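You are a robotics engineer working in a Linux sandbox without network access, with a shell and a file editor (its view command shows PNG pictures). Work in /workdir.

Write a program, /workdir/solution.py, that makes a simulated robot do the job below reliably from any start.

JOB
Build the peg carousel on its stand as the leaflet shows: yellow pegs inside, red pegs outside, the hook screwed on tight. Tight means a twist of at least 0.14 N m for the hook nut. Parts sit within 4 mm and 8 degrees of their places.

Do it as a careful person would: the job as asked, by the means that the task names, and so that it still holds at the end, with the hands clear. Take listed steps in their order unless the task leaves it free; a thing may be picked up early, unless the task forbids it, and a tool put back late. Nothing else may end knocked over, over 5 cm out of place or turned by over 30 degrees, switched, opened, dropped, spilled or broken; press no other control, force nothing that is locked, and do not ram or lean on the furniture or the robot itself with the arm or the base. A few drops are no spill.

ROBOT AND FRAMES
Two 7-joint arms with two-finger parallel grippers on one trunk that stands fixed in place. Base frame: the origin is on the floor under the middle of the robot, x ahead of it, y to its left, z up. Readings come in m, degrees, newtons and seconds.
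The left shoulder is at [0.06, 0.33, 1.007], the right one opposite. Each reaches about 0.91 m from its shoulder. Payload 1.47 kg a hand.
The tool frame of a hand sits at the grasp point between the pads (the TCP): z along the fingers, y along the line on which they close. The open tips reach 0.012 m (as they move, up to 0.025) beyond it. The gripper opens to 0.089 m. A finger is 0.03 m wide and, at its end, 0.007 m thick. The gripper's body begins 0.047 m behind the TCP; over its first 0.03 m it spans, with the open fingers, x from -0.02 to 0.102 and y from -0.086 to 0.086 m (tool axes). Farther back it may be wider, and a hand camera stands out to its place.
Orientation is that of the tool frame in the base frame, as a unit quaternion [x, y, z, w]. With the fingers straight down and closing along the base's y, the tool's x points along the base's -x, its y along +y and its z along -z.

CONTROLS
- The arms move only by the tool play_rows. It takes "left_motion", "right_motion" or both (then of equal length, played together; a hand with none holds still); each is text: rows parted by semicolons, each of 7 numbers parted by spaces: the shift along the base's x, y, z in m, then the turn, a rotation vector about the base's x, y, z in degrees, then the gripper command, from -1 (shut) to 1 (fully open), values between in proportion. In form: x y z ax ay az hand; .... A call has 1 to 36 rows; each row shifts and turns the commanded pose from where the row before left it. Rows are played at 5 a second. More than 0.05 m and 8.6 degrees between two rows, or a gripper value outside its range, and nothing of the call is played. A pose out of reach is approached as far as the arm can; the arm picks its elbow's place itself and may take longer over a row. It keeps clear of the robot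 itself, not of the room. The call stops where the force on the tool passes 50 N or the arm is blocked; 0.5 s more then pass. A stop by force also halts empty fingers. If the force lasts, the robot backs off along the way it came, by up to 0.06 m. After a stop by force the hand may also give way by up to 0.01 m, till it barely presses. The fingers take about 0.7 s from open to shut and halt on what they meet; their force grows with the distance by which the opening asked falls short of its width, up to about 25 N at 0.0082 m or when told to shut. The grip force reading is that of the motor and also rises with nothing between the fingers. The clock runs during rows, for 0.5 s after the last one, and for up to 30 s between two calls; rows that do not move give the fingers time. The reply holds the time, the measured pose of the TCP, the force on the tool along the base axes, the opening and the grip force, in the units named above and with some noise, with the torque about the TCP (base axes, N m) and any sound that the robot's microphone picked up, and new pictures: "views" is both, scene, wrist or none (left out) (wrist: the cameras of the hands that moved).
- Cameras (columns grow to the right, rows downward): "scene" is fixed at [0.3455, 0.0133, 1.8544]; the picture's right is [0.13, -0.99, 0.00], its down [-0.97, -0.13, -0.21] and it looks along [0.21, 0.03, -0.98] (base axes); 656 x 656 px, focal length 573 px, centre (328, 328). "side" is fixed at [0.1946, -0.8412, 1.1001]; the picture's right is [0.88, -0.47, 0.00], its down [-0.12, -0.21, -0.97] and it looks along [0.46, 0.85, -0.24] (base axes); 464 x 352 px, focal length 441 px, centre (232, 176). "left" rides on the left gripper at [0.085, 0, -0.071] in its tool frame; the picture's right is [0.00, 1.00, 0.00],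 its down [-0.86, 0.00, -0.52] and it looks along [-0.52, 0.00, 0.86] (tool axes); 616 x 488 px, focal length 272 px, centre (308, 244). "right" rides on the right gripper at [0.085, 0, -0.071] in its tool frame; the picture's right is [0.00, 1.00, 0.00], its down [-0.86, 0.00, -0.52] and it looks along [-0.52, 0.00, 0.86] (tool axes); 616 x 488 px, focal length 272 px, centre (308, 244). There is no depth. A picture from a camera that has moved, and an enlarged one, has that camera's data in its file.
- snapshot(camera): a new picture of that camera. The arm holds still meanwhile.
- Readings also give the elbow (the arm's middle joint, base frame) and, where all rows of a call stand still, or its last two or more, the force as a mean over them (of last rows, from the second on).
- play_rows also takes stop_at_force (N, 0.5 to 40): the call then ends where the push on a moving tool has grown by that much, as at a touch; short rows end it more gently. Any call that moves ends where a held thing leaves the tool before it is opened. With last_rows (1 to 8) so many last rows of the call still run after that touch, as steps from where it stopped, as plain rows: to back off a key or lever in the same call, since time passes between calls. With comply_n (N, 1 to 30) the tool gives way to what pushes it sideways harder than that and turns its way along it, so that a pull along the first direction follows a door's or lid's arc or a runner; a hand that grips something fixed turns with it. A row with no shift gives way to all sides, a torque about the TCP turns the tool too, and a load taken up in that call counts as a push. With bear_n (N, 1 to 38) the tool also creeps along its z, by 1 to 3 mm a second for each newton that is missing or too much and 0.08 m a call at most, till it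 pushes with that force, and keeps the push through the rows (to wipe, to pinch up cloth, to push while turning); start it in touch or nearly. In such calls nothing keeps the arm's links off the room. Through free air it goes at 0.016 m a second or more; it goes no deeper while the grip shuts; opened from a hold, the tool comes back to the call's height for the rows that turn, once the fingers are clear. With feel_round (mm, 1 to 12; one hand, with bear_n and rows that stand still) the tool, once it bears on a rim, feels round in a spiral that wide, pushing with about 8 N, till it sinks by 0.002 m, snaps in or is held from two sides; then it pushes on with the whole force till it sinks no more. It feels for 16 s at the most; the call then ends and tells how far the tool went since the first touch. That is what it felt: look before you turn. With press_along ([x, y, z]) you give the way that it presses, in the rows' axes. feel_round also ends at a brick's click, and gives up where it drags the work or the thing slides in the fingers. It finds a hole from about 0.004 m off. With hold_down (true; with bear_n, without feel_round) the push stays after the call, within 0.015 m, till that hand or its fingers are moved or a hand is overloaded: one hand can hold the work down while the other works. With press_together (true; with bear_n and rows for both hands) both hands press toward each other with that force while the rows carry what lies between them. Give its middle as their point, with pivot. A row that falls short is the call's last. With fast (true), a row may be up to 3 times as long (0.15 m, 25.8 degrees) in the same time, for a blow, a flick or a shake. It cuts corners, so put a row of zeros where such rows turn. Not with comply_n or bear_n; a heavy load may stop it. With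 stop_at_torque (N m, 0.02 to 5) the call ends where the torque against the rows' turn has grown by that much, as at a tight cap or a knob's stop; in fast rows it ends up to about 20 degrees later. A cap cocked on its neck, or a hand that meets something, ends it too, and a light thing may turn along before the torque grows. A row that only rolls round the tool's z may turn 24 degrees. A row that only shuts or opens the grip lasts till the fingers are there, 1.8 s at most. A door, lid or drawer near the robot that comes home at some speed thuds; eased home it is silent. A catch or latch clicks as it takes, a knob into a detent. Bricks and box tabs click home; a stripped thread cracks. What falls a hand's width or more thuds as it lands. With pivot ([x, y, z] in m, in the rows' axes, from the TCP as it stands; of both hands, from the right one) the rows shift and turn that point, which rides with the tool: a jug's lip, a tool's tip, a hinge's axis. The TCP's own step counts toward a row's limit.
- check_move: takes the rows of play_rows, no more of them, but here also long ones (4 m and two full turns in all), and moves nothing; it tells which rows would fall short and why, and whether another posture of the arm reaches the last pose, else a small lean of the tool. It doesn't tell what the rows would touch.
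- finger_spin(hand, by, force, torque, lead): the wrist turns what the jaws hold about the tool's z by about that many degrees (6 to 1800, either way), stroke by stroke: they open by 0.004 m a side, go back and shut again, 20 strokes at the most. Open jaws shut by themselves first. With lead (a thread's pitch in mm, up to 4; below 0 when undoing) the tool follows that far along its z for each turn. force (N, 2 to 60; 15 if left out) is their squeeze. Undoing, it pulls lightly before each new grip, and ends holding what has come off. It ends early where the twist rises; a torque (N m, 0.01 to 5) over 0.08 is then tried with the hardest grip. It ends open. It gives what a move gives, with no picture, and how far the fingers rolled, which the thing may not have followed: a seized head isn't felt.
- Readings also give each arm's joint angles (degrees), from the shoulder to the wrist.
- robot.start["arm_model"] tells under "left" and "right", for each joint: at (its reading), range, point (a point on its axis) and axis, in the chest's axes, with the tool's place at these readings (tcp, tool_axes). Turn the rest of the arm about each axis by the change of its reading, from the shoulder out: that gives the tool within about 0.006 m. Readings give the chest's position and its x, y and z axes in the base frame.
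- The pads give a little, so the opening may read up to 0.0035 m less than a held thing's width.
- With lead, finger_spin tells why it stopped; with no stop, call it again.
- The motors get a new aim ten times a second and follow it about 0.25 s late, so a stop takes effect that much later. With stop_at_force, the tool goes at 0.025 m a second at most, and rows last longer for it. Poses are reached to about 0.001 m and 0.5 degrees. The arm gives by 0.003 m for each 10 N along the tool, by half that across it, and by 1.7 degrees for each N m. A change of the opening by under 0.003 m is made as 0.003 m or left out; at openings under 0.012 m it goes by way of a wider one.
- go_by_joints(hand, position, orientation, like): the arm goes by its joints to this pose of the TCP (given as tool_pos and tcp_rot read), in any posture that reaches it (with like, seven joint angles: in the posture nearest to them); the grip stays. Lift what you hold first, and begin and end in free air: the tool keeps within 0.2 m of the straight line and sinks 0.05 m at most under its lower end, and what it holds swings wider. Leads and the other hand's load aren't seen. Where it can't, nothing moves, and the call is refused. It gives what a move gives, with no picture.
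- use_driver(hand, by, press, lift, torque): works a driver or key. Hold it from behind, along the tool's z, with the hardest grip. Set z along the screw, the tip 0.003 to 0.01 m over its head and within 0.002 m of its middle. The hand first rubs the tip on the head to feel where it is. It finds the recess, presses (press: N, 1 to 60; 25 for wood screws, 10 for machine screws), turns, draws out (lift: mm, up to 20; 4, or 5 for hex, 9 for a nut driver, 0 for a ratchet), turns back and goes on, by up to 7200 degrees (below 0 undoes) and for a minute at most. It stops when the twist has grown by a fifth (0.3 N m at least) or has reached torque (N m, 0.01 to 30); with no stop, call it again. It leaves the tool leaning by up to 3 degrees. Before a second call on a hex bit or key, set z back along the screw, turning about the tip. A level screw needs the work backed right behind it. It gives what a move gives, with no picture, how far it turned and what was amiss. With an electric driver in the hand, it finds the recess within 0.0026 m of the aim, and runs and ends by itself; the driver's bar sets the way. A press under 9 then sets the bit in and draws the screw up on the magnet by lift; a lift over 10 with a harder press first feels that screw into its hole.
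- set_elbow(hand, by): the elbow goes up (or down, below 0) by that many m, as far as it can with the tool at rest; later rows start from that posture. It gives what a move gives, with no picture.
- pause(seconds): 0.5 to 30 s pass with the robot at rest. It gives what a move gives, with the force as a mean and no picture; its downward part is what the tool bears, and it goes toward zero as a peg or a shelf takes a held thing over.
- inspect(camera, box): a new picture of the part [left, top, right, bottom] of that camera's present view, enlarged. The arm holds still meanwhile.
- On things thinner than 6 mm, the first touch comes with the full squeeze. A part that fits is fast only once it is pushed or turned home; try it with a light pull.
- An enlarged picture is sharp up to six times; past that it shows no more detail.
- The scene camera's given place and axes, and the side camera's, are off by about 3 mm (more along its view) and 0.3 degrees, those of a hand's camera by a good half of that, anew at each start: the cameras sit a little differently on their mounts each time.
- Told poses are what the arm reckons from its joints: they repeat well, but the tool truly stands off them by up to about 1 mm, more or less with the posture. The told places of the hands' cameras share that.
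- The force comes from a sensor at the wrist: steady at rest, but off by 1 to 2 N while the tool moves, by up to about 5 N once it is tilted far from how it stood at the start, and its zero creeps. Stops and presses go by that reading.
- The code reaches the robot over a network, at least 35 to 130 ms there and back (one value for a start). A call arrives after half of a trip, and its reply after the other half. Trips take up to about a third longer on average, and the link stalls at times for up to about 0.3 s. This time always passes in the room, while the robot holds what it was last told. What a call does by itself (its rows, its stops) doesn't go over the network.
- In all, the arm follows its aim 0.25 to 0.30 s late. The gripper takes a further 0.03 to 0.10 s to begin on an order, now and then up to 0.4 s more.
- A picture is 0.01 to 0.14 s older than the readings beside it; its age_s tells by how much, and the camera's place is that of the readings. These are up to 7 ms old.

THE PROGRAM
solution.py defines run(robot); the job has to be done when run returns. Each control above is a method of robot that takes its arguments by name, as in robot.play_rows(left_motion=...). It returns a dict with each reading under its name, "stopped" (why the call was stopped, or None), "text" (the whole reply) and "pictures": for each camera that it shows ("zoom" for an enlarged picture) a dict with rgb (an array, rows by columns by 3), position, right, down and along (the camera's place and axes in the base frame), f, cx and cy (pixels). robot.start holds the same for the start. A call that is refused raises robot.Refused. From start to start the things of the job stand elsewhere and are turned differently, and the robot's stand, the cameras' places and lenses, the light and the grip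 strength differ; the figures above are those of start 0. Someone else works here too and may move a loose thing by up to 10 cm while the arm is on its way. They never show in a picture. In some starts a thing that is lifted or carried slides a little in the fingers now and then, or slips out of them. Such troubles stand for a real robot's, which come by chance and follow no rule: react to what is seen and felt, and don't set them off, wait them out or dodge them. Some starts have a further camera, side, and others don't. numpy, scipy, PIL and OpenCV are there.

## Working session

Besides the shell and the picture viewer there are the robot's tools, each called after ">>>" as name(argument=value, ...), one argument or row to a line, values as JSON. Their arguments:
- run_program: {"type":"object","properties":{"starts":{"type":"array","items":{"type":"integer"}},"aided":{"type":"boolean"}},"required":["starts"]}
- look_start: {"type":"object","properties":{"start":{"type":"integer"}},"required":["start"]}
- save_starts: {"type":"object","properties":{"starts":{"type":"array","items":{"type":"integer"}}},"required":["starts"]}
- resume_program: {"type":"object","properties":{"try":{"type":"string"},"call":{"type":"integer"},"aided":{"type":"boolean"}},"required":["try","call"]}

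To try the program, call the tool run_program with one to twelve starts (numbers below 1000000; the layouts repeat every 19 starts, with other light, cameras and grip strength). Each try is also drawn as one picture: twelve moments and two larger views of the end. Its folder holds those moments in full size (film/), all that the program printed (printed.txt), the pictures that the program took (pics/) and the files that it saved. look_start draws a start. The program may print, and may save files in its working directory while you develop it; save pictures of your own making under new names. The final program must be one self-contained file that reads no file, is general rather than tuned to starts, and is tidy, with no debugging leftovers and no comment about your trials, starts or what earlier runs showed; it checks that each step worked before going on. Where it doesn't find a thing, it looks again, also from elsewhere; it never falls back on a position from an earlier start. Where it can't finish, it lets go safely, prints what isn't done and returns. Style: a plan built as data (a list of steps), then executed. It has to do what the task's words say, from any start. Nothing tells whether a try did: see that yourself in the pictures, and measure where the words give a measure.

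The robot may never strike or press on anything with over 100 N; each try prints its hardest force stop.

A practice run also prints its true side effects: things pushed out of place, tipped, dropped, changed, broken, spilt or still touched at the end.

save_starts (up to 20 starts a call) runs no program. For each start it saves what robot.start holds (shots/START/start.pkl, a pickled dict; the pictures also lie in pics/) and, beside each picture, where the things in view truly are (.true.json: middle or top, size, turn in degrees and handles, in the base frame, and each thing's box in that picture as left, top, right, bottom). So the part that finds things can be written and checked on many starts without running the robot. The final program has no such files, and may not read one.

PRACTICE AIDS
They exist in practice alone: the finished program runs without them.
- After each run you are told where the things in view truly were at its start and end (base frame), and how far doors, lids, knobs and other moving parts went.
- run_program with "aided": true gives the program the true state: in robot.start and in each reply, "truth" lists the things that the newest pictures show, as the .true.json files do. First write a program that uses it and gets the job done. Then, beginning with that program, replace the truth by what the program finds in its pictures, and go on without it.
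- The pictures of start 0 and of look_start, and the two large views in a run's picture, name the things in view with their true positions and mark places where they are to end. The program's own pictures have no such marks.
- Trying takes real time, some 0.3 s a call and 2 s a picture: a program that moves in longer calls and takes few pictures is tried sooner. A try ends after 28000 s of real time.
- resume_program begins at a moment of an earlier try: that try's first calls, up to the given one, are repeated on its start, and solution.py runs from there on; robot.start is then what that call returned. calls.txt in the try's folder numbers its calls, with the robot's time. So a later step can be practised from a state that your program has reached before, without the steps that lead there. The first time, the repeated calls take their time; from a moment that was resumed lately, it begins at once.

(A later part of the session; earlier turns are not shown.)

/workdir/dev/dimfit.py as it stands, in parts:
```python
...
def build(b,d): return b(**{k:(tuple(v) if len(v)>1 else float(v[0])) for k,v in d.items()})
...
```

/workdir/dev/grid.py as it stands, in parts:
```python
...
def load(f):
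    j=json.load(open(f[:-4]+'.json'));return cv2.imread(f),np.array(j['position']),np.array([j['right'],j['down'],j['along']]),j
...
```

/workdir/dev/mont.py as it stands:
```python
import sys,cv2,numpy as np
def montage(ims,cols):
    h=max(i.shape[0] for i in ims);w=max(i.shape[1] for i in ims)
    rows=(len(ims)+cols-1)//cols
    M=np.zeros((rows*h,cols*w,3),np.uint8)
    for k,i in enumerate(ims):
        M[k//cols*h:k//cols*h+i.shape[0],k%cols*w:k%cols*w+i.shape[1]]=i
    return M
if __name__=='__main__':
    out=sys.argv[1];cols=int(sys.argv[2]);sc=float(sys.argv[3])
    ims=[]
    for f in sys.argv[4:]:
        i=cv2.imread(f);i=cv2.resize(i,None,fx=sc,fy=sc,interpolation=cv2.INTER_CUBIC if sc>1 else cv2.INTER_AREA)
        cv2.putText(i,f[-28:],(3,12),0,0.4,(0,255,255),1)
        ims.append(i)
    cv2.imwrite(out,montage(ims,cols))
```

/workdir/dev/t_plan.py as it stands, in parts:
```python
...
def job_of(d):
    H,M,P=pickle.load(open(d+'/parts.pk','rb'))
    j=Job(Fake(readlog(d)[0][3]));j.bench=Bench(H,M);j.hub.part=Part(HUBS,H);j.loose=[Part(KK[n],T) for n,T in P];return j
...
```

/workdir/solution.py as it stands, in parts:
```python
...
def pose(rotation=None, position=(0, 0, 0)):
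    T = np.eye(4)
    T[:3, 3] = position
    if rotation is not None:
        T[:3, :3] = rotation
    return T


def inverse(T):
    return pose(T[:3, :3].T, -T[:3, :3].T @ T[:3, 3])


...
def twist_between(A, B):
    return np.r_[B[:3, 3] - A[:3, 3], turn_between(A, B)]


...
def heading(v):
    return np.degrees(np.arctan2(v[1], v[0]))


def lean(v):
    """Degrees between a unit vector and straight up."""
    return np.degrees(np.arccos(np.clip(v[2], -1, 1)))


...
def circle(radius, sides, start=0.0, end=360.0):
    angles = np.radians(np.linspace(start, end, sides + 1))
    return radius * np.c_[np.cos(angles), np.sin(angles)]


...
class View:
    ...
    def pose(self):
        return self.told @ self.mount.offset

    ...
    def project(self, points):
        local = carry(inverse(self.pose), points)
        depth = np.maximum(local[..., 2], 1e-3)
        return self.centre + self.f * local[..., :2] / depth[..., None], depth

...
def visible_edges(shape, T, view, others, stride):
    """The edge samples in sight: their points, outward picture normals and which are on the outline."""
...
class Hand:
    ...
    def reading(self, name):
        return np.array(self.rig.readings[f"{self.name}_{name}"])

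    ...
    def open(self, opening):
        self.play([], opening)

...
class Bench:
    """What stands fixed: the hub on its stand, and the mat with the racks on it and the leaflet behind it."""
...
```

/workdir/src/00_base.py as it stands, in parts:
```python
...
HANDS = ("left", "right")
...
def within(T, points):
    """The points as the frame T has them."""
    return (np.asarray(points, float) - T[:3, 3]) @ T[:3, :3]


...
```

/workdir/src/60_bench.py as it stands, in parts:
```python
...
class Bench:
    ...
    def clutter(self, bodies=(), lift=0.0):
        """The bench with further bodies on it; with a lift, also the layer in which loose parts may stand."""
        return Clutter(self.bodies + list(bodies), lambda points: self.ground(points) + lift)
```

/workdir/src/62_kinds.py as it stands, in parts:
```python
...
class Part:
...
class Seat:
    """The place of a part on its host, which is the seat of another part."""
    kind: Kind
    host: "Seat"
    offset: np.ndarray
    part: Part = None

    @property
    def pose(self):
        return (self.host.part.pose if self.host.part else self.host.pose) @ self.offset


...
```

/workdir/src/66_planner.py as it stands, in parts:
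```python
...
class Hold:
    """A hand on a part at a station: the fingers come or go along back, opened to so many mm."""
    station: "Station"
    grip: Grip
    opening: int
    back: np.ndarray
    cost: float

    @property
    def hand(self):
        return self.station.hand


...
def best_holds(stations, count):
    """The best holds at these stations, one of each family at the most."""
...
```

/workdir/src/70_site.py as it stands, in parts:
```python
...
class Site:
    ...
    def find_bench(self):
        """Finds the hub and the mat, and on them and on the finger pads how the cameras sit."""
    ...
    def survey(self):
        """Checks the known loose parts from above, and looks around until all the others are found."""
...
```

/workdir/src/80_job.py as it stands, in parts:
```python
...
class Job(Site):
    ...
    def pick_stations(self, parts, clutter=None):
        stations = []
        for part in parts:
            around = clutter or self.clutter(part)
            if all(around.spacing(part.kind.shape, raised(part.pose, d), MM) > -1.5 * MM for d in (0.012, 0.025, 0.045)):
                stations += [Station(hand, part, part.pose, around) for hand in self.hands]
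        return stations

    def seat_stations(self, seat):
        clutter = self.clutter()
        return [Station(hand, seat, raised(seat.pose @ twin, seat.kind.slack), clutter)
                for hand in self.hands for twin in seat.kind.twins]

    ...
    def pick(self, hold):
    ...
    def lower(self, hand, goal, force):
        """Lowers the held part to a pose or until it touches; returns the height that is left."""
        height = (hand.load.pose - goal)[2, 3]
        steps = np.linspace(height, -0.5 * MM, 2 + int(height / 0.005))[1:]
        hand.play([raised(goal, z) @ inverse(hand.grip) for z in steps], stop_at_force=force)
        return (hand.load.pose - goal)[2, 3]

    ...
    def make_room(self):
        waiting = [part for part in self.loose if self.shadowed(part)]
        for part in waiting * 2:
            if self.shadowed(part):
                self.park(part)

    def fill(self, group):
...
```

```bash
cd /workdir && cat > dev/hook.py <<'EOF'


# ======== dev only
import pickle as _pk, time as _tm, sys as _sys, os as _os, json as _js, traceback as _tb
np.set_printoptions(precision=4,suppress=True,linewidth=170)
_LOG=None
def log(*a):
    global _LOG
    if _LOG is None: _LOG=open('diag.txt','w')
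    print('[%d %.0f]'%(REC.n,REC.t),*a,file=_LOG,flush=True)
class _Rec:
    def __init__(s,r,start,n):
        s.r=r;s.start=start;s.Refused=r.Refused;s.f=open('log.pk','wb');s.n=n;s.t=0;s.t0=_tm.time();s.w('start',{},start)
    def w(s,name,k,rep):
        rep={a:b for a,b in rep.items() if a!='truth'};s.t=rep.get('t',s.t)
        if name!='start' and 'pictures' in rep: rep['pictures']={c:dict(p,rgb=cv2.imencode('.jpg',p['rgb'],[1,97,cv2.IMWRITE_JPEG_SAMPLING_FACTOR,cv2.IMWRITE_JPEG_SAMPLING_FACTOR_444])[1]) for c,p in rep['pictures'].items()}
        _pk.dump((s.n,name,k,rep,_tm.time()-s.t0),s.f);s.f.flush();s.n+=1
    def __getattr__(s,name):
        def f(**k):
            try: rep=getattr(s.r,name)(**k)
            except s.Refused as e: log('REFUSED',name,e);raise
            s.w(name,k,rep)
            if rep.get('stopped'): log('   stop:',str(rep['stopped'])[:150])
            snd=[l for l in rep.get('text','').split('\n') if 'sound' in l.lower() or 'heard' in l.lower()]
            if snd: log('   sound:',snd)
            return rep
        return f
def ypr(T): return np.round(Rotation.from_matrix(T[:3,:3]).as_euler('ZYX',degrees=True),1)
def tw(A,B): return (np.r_[(inverse(A)@B)[:3,3]*1e3,np.degrees(Rotation.from_matrix(A[:3,:3].T@B[:3,:3]).as_rotvec())]).round(1)
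def show(h): return '%s %s ax%s f%d p%d op%d lean%.0f c%.1f'%(h.hand.name[0],np.round(h.grip.family[0]).astype(int).tolist(),np.argmax(np.abs(h.grip.family[1])),h.grip.family[2],h.grip.family[3],h.opening-h.grip.width,lean(-(h.station.pose@inverse(h.grip.pose))[:3,2]),h.cost)
def _cams(j): return [j.rig.scene]+[h.camera for h in j.hands]
def _pt(p): return p and (p.kind.name,p.pose,p.score)
def save(j,tag):
    _os.makedirs('ck',exist_ok=True)
    _pk.dump(dict(hub=j.bench.hub,mat=j.bench.mat,mounts=[(c.mount.offset,c.mount.grey) for c in _cams(j)],loose=[_pt(p) for p in j.loose],seats=[_pt(s.part) for s in j.seats],
        hands=[(h.asked,_pt(h.load),h.grip) for h in j.hands],missed=j.missed,tag=tag,extra={k:v for k,v in vars(j).items() if isinstance(v,(int,float,bool))}),open('ck/%d.pk'%(REC.n-1),'wb'));log('CK',REC.n-1,tag)
def restore(j,c):
    K={k.name:k for k in KINDS};P=lambda t:t and Part(K[t[0]],*t[1:])
    j.bench=Bench(c['hub'],c['mat']);j.hub.part=Part(HUBS,c['hub']);j.loose=[P(t) for t in c['loose']];j.missed=c['missed'];vars(j).update(c['extra'])
    for s,t in zip(j.seats,c['seats']): s.part=P(t)
    for cam,(o,g) in zip(_cams(j),c['mounts']): cam.mount.offset,cam.mount.grey=o,g
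    for h,(a,p,g) in zip(j.hands,c['hands']): h.asked,h.load,h.grip=a,P(p),g
def _wrap(cls,name,before=None,after=None):
    f=getattr(cls,name,None)
    if f is None: return
    def g(s,*a,**k):
        x=before(s,*a) if before else None
        try: r=f(s,*a,**k)
        except Setback as e:
            if not hasattr(e,'seen'): e.seen=1;log('SETBACK in',name,':',e)
            raise
        if after: after(s,x,r,*a)
        return r
    setattr(cls,name,g)
_fit=fit;_FITS=[];_NF=[0]
def fit(*a,**k):
    f=_fit(*a,**k);_FITS[:]=_FITS[-3:]+[(a[0],f,a[4] if len(a)>4 else k.get('others',()))];return f
def shot(tag,n=1):
    _os.makedirs('fits',exist_ok=True);items=_FITS[-n:]
    for v in dict.fromkeys(s.view for _,f,_ in items for s in f.sightings):
        im=v.rgb[...,::-1].astype('u1').copy()
        for shape,f,others in items:
            for s in f.sightings:
                if s.view is v:
                    w,nn,o=visible_edges(shape,s.pose,v,others,1)
                    for p,k in zip(v.project(w)[0],o): cv2.circle(im,tuple(((p-.5)*16).astype(int)),12,(0,255,0) if k else (255,0,255),-1,cv2.LINE_AA,4)
        cv2.putText(im,'%d %s '%(REC.n-1,tag)+' '.join('%.2f'%f.score for _,f,_ in items),(5,18),0,.6,(255,255,255),2)
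        _NF[0]+=1;cv2.imwrite('fits/%04d_%s_%d.jpg'%(REC.n-1,tag,_NF[0]),im);break
def _refit(s,x,r,part,views,*a):
    if len(views)<3: log('   refit',part.kind.name,'%.2f'%part.score,_FITS[-1][1].expected,tw(x,_FITS[-1][1].pose));shot('refit')
def _instrument():
    _wrap(Job,'find_bench',None,lambda s,x,r:(log('bench',s.bench.hub[:3,3],ypr(s.bench.hub),(s.bench.mat-s.bench.hub)[:3,3]),save(s,'bench')))
    _wrap(Job,'survey',None,lambda s,x,r,*a:(log('survey',*[k.name+str(sorted(round(p.score*100) for p in s.loose if p.kind is k)) for k in KINDS]),save(s,'survey')))
    _wrap(Job,'look_around',lambda s,p:log('   look around',p.round(3)))
    _wrap(Job,'plan',lambda s,*a:_tm.time(),lambda s,x,r,*a:log('plan',r and (r.pick.station.target.kind.name,r.pick.station.pose[:3,3].round(3),ypr(r.pick.station.pose).round(),show(r.pick),'->',round(heading((r.place.station.pose-s.bench.hub)[:3,3])),show(r.place),[round(q.cost,1) for q in r.passes]),'%.1fs'%(_tm.time()-x)))
    _wrap(Job,'park',lambda s,p,*a:log('park',p.kind.name,p.pose[:3,3].round(3)),lambda s,x,r,*a:save(s,'parked %s'%r))
    _wrap(Job,'refit',lambda s,p,*a:p.pose,_refit)
    _wrap(Job,'close_in',None,lambda s,x,r,h,*a:log('   seized %.1f'%(h.reading('opening')*1e3),h.reading('contact_force'),h.reading('grasp_force')))
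    _wrap(Job,'pick');_wrap(Job,'go');_wrap(Job,'set_down')
    _wrap(Job,'hand_over',lambda s,*a:log('  pass'),lambda s,x,r,*a:save(s,'passed'))
    _wrap(Job,'measure_load',lambda s,h,v:h.grip,lambda s,x,r,h,v:(log('   in hand %.2f'%h.load.score,(twist_between(x,h.grip)*[1e3,1e3,1e3,57,57,57]).round(1)),shot('hand')))
    _wrap(Job,'line_up',lambda s,h,seat,twin,*a:seat.pose@twin,lambda s,x,r,h,*a:(log('   lined up %.2f'%_FITS[-1][1].score,tw(x,r),'left',tw(r,h.load.pose)),shot('line',2)))
    _wrap(Job,'lower',lambda s,h,*a:h.reading('contact_force'),lambda s,x,r,h,*a:log('   lowered, left %.1f'%(r*1e3),(h.reading('contact_force')-x).round(1),h.reading('torque')))
    _wrap(Job,'set_in',None,lambda s,x,r,*a:save(s,'set in'))
    for n in ('screw_on','tighten','recover','inspect_all'): _wrap(Job,n,lambda s,*a,n=n:log(n),lambda s,x,r,*a,n=n:save(s,n))
_run=run
def run(robot):
    global REC
    _instrument();start,n=robot.start,0
    if _os.path.exists('/workdir/dev/resume.json'):
        d,n=_js.load(open('/workdir/dev/resume.json'));first=_pk.load(open('/workdir/runs/%s/log.pk'%d,'rb'))[3]
        start={**first,**{k:v for k,v in robot.start.items() if k!='pictures'}};c=_pk.load(open('/workdir/runs/%s/ck/%d.pk'%(d,n),'rb'));init=Job.__init__
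        def again(s,r): init(s,r);restore(s,c)
        Job.__init__=again
    REC=_Rec(robot,start,n)
    try: _run(REC)
    except Exception: log(_tb.format_exc());raise
    finally: print('real %.0f s, cpu %.0f s, calls %d'%(_tm.time()-REC.t0,_tm.process_time(),REC.n))
EOF
cat > dev/build.sh <<'EOF'
#!/bin/bash
# build.sh [experiment files...]  -> solution.py with the dev hook;  RESUME="run n" to start from a checkpoint
cd /workdir && rm -f dev/resume.json
[ -n "$RESUME" ] && python -c "import json;d,n='$RESUME'.split();json.dump([d,int(n)],open('dev/resume.json','w'))"
cat src/*.py "$@" dev/hook.py > solution.py && python -c "import ast;ast.parse(open('solution.py').read())"
EOF
cat > dev/x5.py <<'EOF'
def run(robot):
    j=Job(robot)
    if not j.bench: j.find_bench();j.survey()
    j.make_room()
    for g in ("every other slot","the slots between"): j.fill(g)
EOF
dev/build.sh dev/x5.py
```

```text
(no output)
```

>>> run_program(
  starts=[0],
)

```text
start 0: the program crashed; ended at 296 s after 167 calls; force stops 0; side effects: carousel arm3 is still touched; picture: runs/009_start0/film.png
truly, at the start (base frame, m): carousel arm middle [0.788, 0.211, 0.756], turned 65.0 degrees; hanging peg middle [0.485, -0.372, 0.77], turned -31.0 degrees; hanging peg middle [0.663, -0.309, 0.779], turned 42.0 degrees; carousel arm middle [0.531, 0.239, 0.754], turned 161.0 degrees; hanging peg middle [0.718, -0.161, 0.779], turned -52.0 degrees; hanging peg middle [0.737, -0.261, 0.779], turned 159.0 degrees; carousel arm middle [0.712, 0.311, 0.771], turned 6.0 degrees; hanging peg middle [0.62, -0.43, 0.779], turned -54.0 degrees; hanging peg middle [0.523, -0.034, 0.779], turned 48.0 degrees; carousel arm middle [0.675, 0.258, 0.768], turned 0.0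 degrees; hanging peg middle [0.58, -0.419, 0.779], turned -84.0 degrees; hanging peg middle [0.542, -0.294, 0.779], turned 74.0 degrees; carousel arm middle [0.613, 0.421, 0.756], turned 172.0 degrees; hanging peg middle [0.732, -0.113, 0.779], turned 92.0 degrees; hanging peg middle [0.744, -0.329, 0.779], turned -150.0 degrees; carousel arm middle [0.626, 0.107, 0.756], turned 12.0 degrees
truly, at the end (base frame, m): carousel arm middle [0.788, 0.212, 0.756], turned 65.0 degrees; hanging peg middle [0.485, -0.372, 0.77], turned -31.0 degrees; hanging peg middle [0.663, -0.309, 0.779], turned 42.0 degrees; carousel arm middle [0.615, 0.028, 0.814], turned 150.0 degrees; hanging peg middle [0.718, -0.161, 0.779], turned -52.0 degrees; hanging peg middle [0.737, -0.261, 0.779], turned 159.0 degrees; carousel arm middle [0.68, -0.084, 0.814], turned -90.0 degrees; hanging peg middle [0.62, -0.43, 0.779], turned -54.0 degrees; hanging peg middle [0.523, -0.034, 0.779], turned 48.0 degrees; carousel arm middle [0.681, 0.064, 0.845], turned 90.0 degrees; hanging peg middle [0.58, -0.419, 0.779], turned -84.0 degrees; hanging peg middle [0.542, -0.294, 0.779], turned 74.0 degrees; carousel arm middle [0.744, -0.046, 0.814], turned -30.0 degrees; hanging peg middle [0.732, -0.113, 0.779], turned 92.0 degrees; hanging peg middle [0.744, -0.329, 0.779], turned -150.0 degrees; carousel arm middle [0.744, 0.028, 0.814], turned 30.0 degrees
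real 346 s, cpu 34 s, calls 168
Traceback (most recent call last):
  File "solution.py", line 1955, in run
    try: _run(REC)
         ~~~~^^^^^
  File "solution.py", line 1859, in run
    for g in ("every other slot","the slots between"): j.fill(g)
                                                       ~~~~~~^^^
  File "solution.py", line 1854, in fill
    self.set_in(hand, transfer.place)
    ~~~~~~~~~~~^^^^^^^^^^^^^^^^^^^^^^
  File "solution.py", line 1907, in g
    try: r=f(s,*a,**k)
           ~^^^^^^^^^^
  File "solution.py", line 1797, in set_in
    goal = self.line_up(hand, seat, twin, height)
  File "solution.py", line 1907, in g
    try: r=f(s,*a,**k)
           ~^^^^^^^^^^
  File "solution.py", line 1775, in line_up
    raise Setback(f"the {host.kind.name} is not where it was")
<run_path>.Setback: the hub is not where it was
```

```bash
cd /workdir && cat runs/009_start0/diag.txt | grep -v '^  File\|^    ' | sed 's/np.float64//g' | cut -c1-230; ls runs/009_start0/fits | wc -l
```

```text
[19 32] bench [ 0.6803 -0.0098  0.8176] [30.  0.  0.] [-0.0198 -0.0001 -0.069 ]
[19 32] CK 18 bench
[27 41]    look around [0.66  0.26  0.749]
[42 55]    look around [ 0.661 -0.28   0.749]
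[58 73]    look around [0.57  0.09  0.749]
[74 111]    look around [ 0.571 -0.11   0.749]
[91 133] survey arm[85, 86, 88, 93, 94, 94] yellow peg[85, 85, 90, 91, 91, 92] red peg[92, 93, 93, 94, 94, 98] hook[68]
[91 133] CK 90 survey
[91 133] park arm [0.577 0.097 0.767]
[95 152]    refit arm 0.85 253 [ 0.2  0.5 -0.1 -0.3 -0.1  0.1]
[98 158]    seized 12.2 [-0.1  0.3 -0.3] 25.0
[101 167]    in hand 0.69 [ 2.3  0.1 -1.5 -0.8 -0.1  0. ]
[102 169]    stop: stopped in row 7 (left hand): the force on the tool changed by as much as was asked; the commanded pose now lies on the row's line, as far along as th
[102 169]    lowered, left -0.6 [ 0.6  0.2 -0.2] [-0.06  0.03  0.  ]
[105 172]    refit arm 0.94 255 [ 0.3  0.4  0.1 -0.3  0.7 -0. ]
[105 172] CK 104 parked True
[105 172] plan ('arm', array([0.568, 0.372, 0.769]), array([-123.,   11.,    0.]), 'l [12, 0, 6] ax1 f1 p345 op14 lean4 c0.5', '->', 30, 'l [12, 0, 6] ax1 f1 p345 op10 lean15 c2.2', []) 0.9s
[107 174]    refit arm 0.97 255 [-0.1 -0.1 -0.2  0.   0.  -0. ]
[110 179]    seized 12.2 [ 0.3  0.4 -0.3] 24.8
[113 188]    in hand 0.60 [-2.3  1.3  0.4 -0.6 -0.3 -0.6]
[114 189]    lined up 0.94 [-0.   1.6 -0.2  0.  -0.   0. ] left [-0.1 -0.3 27.5 -0.  -0.2  0. ]
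[115 192]    lowered, left -0.1 [-0.3  0.1  2.1] [-0.04  0.01  0.  ]
[118 194]    refit arm 0.91 227 [ 1.1  0.4 -0.5  0.4  1.8  0.3]
[118 194] CK 117 set in
[118 194] plan ('arm', array([0.578, 0.223, 0.768]), array([160.,  13.,  -4.]), 'r [12, 0, 6] ax1 f1 p0 op14 lean14 c0.7', '->', 150, 'r [12, 0, 6] ax1 f1 p0 op12 lean0 c0.7', []) 0.4s
[121 205]    refit arm 0.93 285 [-0.3  1.6  0.6 -0.3 -0.1  0.2]
[124 210]    seized 12.2 [-0.1  0.5  0.2] 24.6
[127 214]    in hand 0.75 [ 0.2  0.3 -0.7  0.4 -0.2 -0.1]
[128 216]    lined up 0.90 [ 0.3  1.3  0.7 -0.   0.   0.1] left [ 0.3 -0.  26.9  0.4 -0.2 -0.1]
[129 218]    lowered, left -0.1 [-0.3 -0.2  1.1] [-0.04 -0.04  0.01]
[132 221]    refit arm 0.91 264 [ 0.7 -0.3 -0.4 -0.1  1.7 -0.4]
[132 221] CK 131 set in
[132 221] plan ('arm', array([0.661, 0.308, 0.773]), array([ 6., -0., -0.]), 'l [12, 0, 6] ax1 f1 p345 op14 lean15 c1.2', '->', -90, 'l [12, 0, 6] ax1 f1 p345 op10 lean15 c2.2', []) 0.5s
[135 233]    refit arm 0.86 237 [ 0.1  0.1 -0.6  0.3 -0.   0.1]
[138 238]    seized 12.2 [-0.1  0.3 -0.8] 25.1
[142 249]    in hand 0.84 [ 0.9  0.1 -0.7  0.2 -0.2  0.1]
[143 250]    lined up 0.81 [-0.8 -1.   0.1  0.  -0.  -0.1] left [ 0.6 -0.2 26.9 -0.2  0.1 -0.2]
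[144 252]    lowered, left -0.1 [ 0.8 -2.4  1. ] [-0.13  0.   -0.04]
[147 255]    refit arm 0.97 233 [ 0.8  0.2 -0.6 -0.   1.8  0.3]
[147 255] CK 146 set in
[147 255] plan ('arm', array([0.663, 0.416, 0.768]), array([172.,  11.,  -0.]), 'l [54, 0, 6] ax1 f1 p330 op14 lean19 c0.6', '->', -30, 'l [54, 0, 6] ax1 f1 p330 op14 lean30 c4.5', []) 0.5s
[149 259]    refit arm 0.96 227 [0.5 0.9 0.4 0.4 0.  0.2]
[152 264]    seized 18.6 [-0.1  0.1 -0.3] 24.5
[155 272]    in hand 0.57 [ 0.3  1.6 -0.2  0.5 -0.4  0.6]
[156 274]    lined up 0.69 [-1.6  0.6 -0.1  0.  -0.  -0. ] left [ 0.3  0.5 26.9  0.2 -0.  -0.2]
[157 276]    lowered, left 0.7 [ 3.  -1.9  1.2] [-0.05 -0.12 -0.03]
[160 278]    refit arm 0.94 228 [ 1.2  0.8  0.2 -0.5  1.5  0.3]
[160 278] CK 159 set in
[160 278] plan ('arm', array([0.624, 0.26 , 0.77 ]), array([-0., -0., -0.]), 'l [54, 0, 6] ax1 f-1 p0 op13 lean0 c0.7', '->', 90, 'l [54, 0, 6] ax1 f-1 p0 op14 lean0 c2.8', []) 0.2s
[162 285]    refit arm 0.95 264 [-0.9 -0.8  0.4  0.3  0.1  0.1]
[165 290]    seized 18.6 [ 0.1 -1.   0.1] 25.4
[168 296]    in hand 0.85 [ 0.8 -0.4 -3.5  0.1 -2.5  0.1]
[168 296] SETBACK in line_up : the hub is not where it was
[168 296] Traceback (most recent call last):
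<run_path>.Setback: the hub is not where it was

21
```

```bash
cd /workdir && cat > dev/fits.py <<'EOF'
import sys,glob,cv2
sys.path.insert(0,'/workdir/dev')
from mont import montage
d=glob.glob('/workdir/runs/'+sys.argv[1]+'*')[0];pat=sys.argv[2];lo,hi=(int(a) for a in (sys.argv[3:5] or (0,99999)))
F=[f for f in sorted(glob.glob(d+'/fits/*%s*'%(pat if pat!='all' else ''))) if lo<=int(f.split('/')[-1][:4])<=hi][-12:]
cv2.imwrite('/workdir/dev/m1.png',montage([cv2.imread(f) for f in F],3));print(len(F))
EOF
python dev/fits.py 009_start0 all 100 200
```

```text
12
```

View /workdir/dev/m1.png

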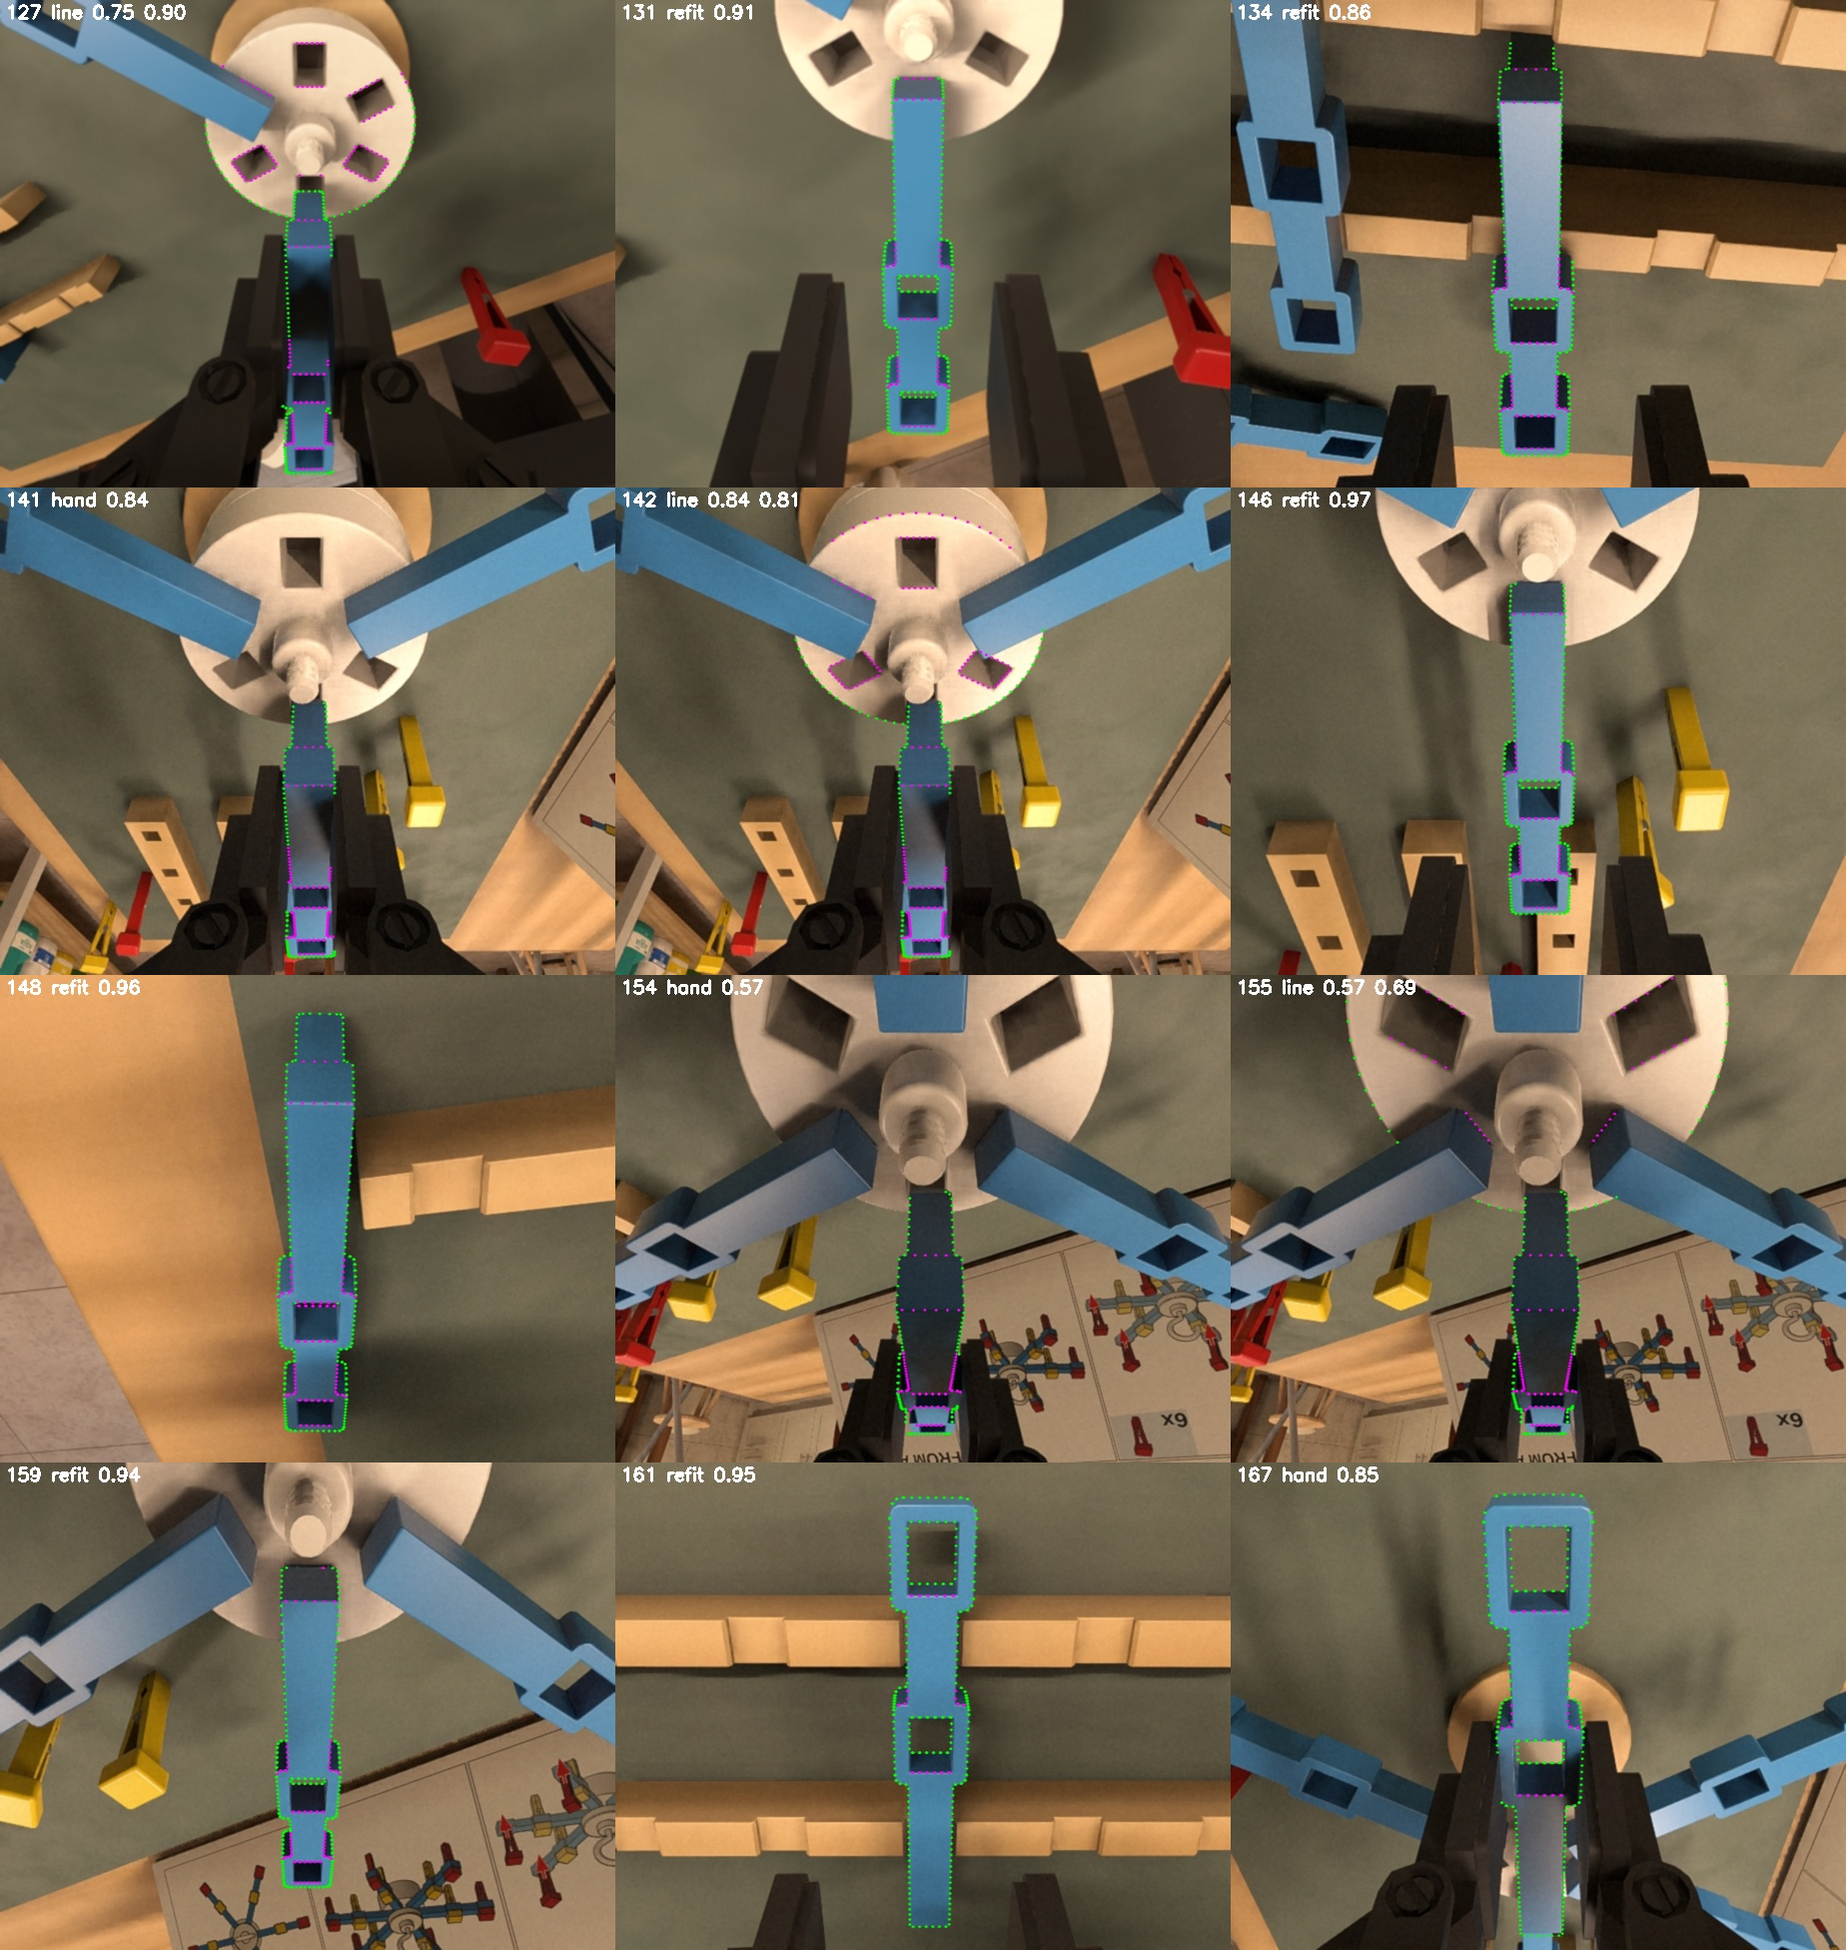

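```bash
cd /workdir && cat > dev/t_plan2.py <<'EOF'
__name__='x';exec(open('/workdir/dev/t_plan.py').read())
def build(j,groups):
    for g in groups:
        for s in j.groups[g]: s.part=Part(s.kind,s.pose)
j=job_of('runs/007_start0');build(j,list(j.groups)[:2]);j.loose=[p for p in j.loose if p.kind is not ARMS]
h=[p for p in j.loose if p.kind is HOOKS];print(h[0].pose)
pk=j.pick_stations(h);print(len(pk))
for s in pk: print([show(x) for x in best_holds([s],6)])
pl=j.seat_stations(j.groups['the stud'][0])
for n in HANDS: print([show(x) for x in best_holds([s for s in pl if s.hand.name==n],6)])
print([np.isfinite(s.rough).sum() for s in pl])
j=job_of('runs/008_start7')
for p in j.loose:
    if p.kind is HOOKS: continue
    B=best_holds(j.pick_stations([p],j.bench.clutter()),2);A=best_holds(j.pick_stations([p]),1)
    if not A or A[0].cost>2: print(p.kind.name,within(j.bench.mat,p.pose[:3,3]).round(3),ypr_(p.pose) if 0 else ypr(p.pose).round(),[show(x) for x in A],[show(x) for x in B])
EOF
python dev/t_plan2.py
```

```text
Traceback (most recent call last):
  File "/workdir/dev/t_plan2.py", line 1, in <module>
    __name__='x';exec(open('/workdir/dev/t_plan.py').read())
                 ~~~~^^^^^^^^^^^^^^^^^^^^^^^^^^^^^^^^^^^^^^^
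  File "<string>", line 1, in <module>
  File "<string>", line 2, in <module>
  File "/workdir/src/62_kinds.py", line 70, in <module>
    @dataclass(eq=False)
     ~~~~~~~~~^^^^^^^^^^
AttributeError: 'NoneType' object has no attribute '__dict__'. Did you mean: '__dir__'?
```

```bash
cd /workdir && sed -i 's/host: "Seat"/host: object/' src/62_kinds.py && sed -i 's/station: "Station"/station: object/' src/66_planner.py && python dev/t_plan2.py
```

```text
[[-0.3956 -0.0567  0.9167  0.4509]
 [ 0.8362  0.3906  0.3851  0.1433]
 [-0.3799  0.9188 -0.1071  0.7656]
 [ 0.      0.      0.      1.    ]]
2
['l [-15, 15, 6] ax2 f-1 p60 op12 lean10 c0.4', 'l [-15, 15, 6] ax2 f1 p300 op12 lean10 c0.6', 'l [0, 21, 6] ax2 f-1 p60 op13 lean10 c0.7', 'l [0, 21, 6] ax2 f-1 p75 op12 lean10 c0.7', 'l [0, 21, 6] ax2 f1 p285 op12 lean10 c0.7', 'l [-15, 15, 6] ax2 f-1 p45 op13 lean23 c0.7']
['r [0, 21, 6] ax2 f-1 p75 op12 lean10 c0.4', 'r [0, 21, 6] ax2 f1 p285 op12 lean10 c0.4', 'r [-15, 15, 6] ax2 f1 p300 op12 lean10 c0.4', 'r [-15, 15, 6] ax2 f-1 p60 op12 lean10 c0.4', 'r [-15, 15, 6] ax2 f-1 p75 op13 lean10 c0.7', 'r [-15, 15, 6] ax2 f1 p285 op13 lean10 c0.7']
[]
[]
[np.int64(2), np.int64(0), np.int64(8), np.int64(8), np.int64(2), np.int64(0), np.int64(8), np.int64(8), np.int64(8), np.int64(16), np.int64(24), np.int64(16), np.int64(8), np.int64(16), np.int64(24), np.int64(16)]
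arm [0.006 0.269 0.01 ] [ 91.   0. -90.] [] []
yellow peg [ 0.156 -0.316  0.009] [99.  0. 86.] ['r [0, 0, 6] ax0 f-1 p90 op12 lean4 c2.0'] ['r [0, 0, -42] ax0 f-1 p90 op13 lean4 c1.9', 'r [0, 0, 6] ax0 f-1 p90 op12 lean4 c2.0']
red peg [-0.076 -0.267  0.031] [121. -20. -56.] ['r [0, 0, 6] ax0 f-1 p285 op12 lean27 c2.2'] ['r [0, 0, 6] ax0 f-1 p285 op12 lean27 c2.2', 'r [0, 0, 6] ax0 f-1 p300 op10 lean20 c2.4']
red peg [ 0.082 -0.305  0.011] [-145.  -83.   13.] [] ['r [0, 0, 6] ax1 f1 p75 op14 lean9 c0.8', 'r [0, 0, 6] ax1 f1 p90 op14 lean7 c0.9']
red peg [ 0.062 -0.257  0.01 ] [  5.  11. -85.] [] ['r [0, 0, -42] ax0 f-1 p285 op9 lean15 c5.8', 'r [0, 0, -42] ax0 f1 p75 op9 lean15 c5.8']
```

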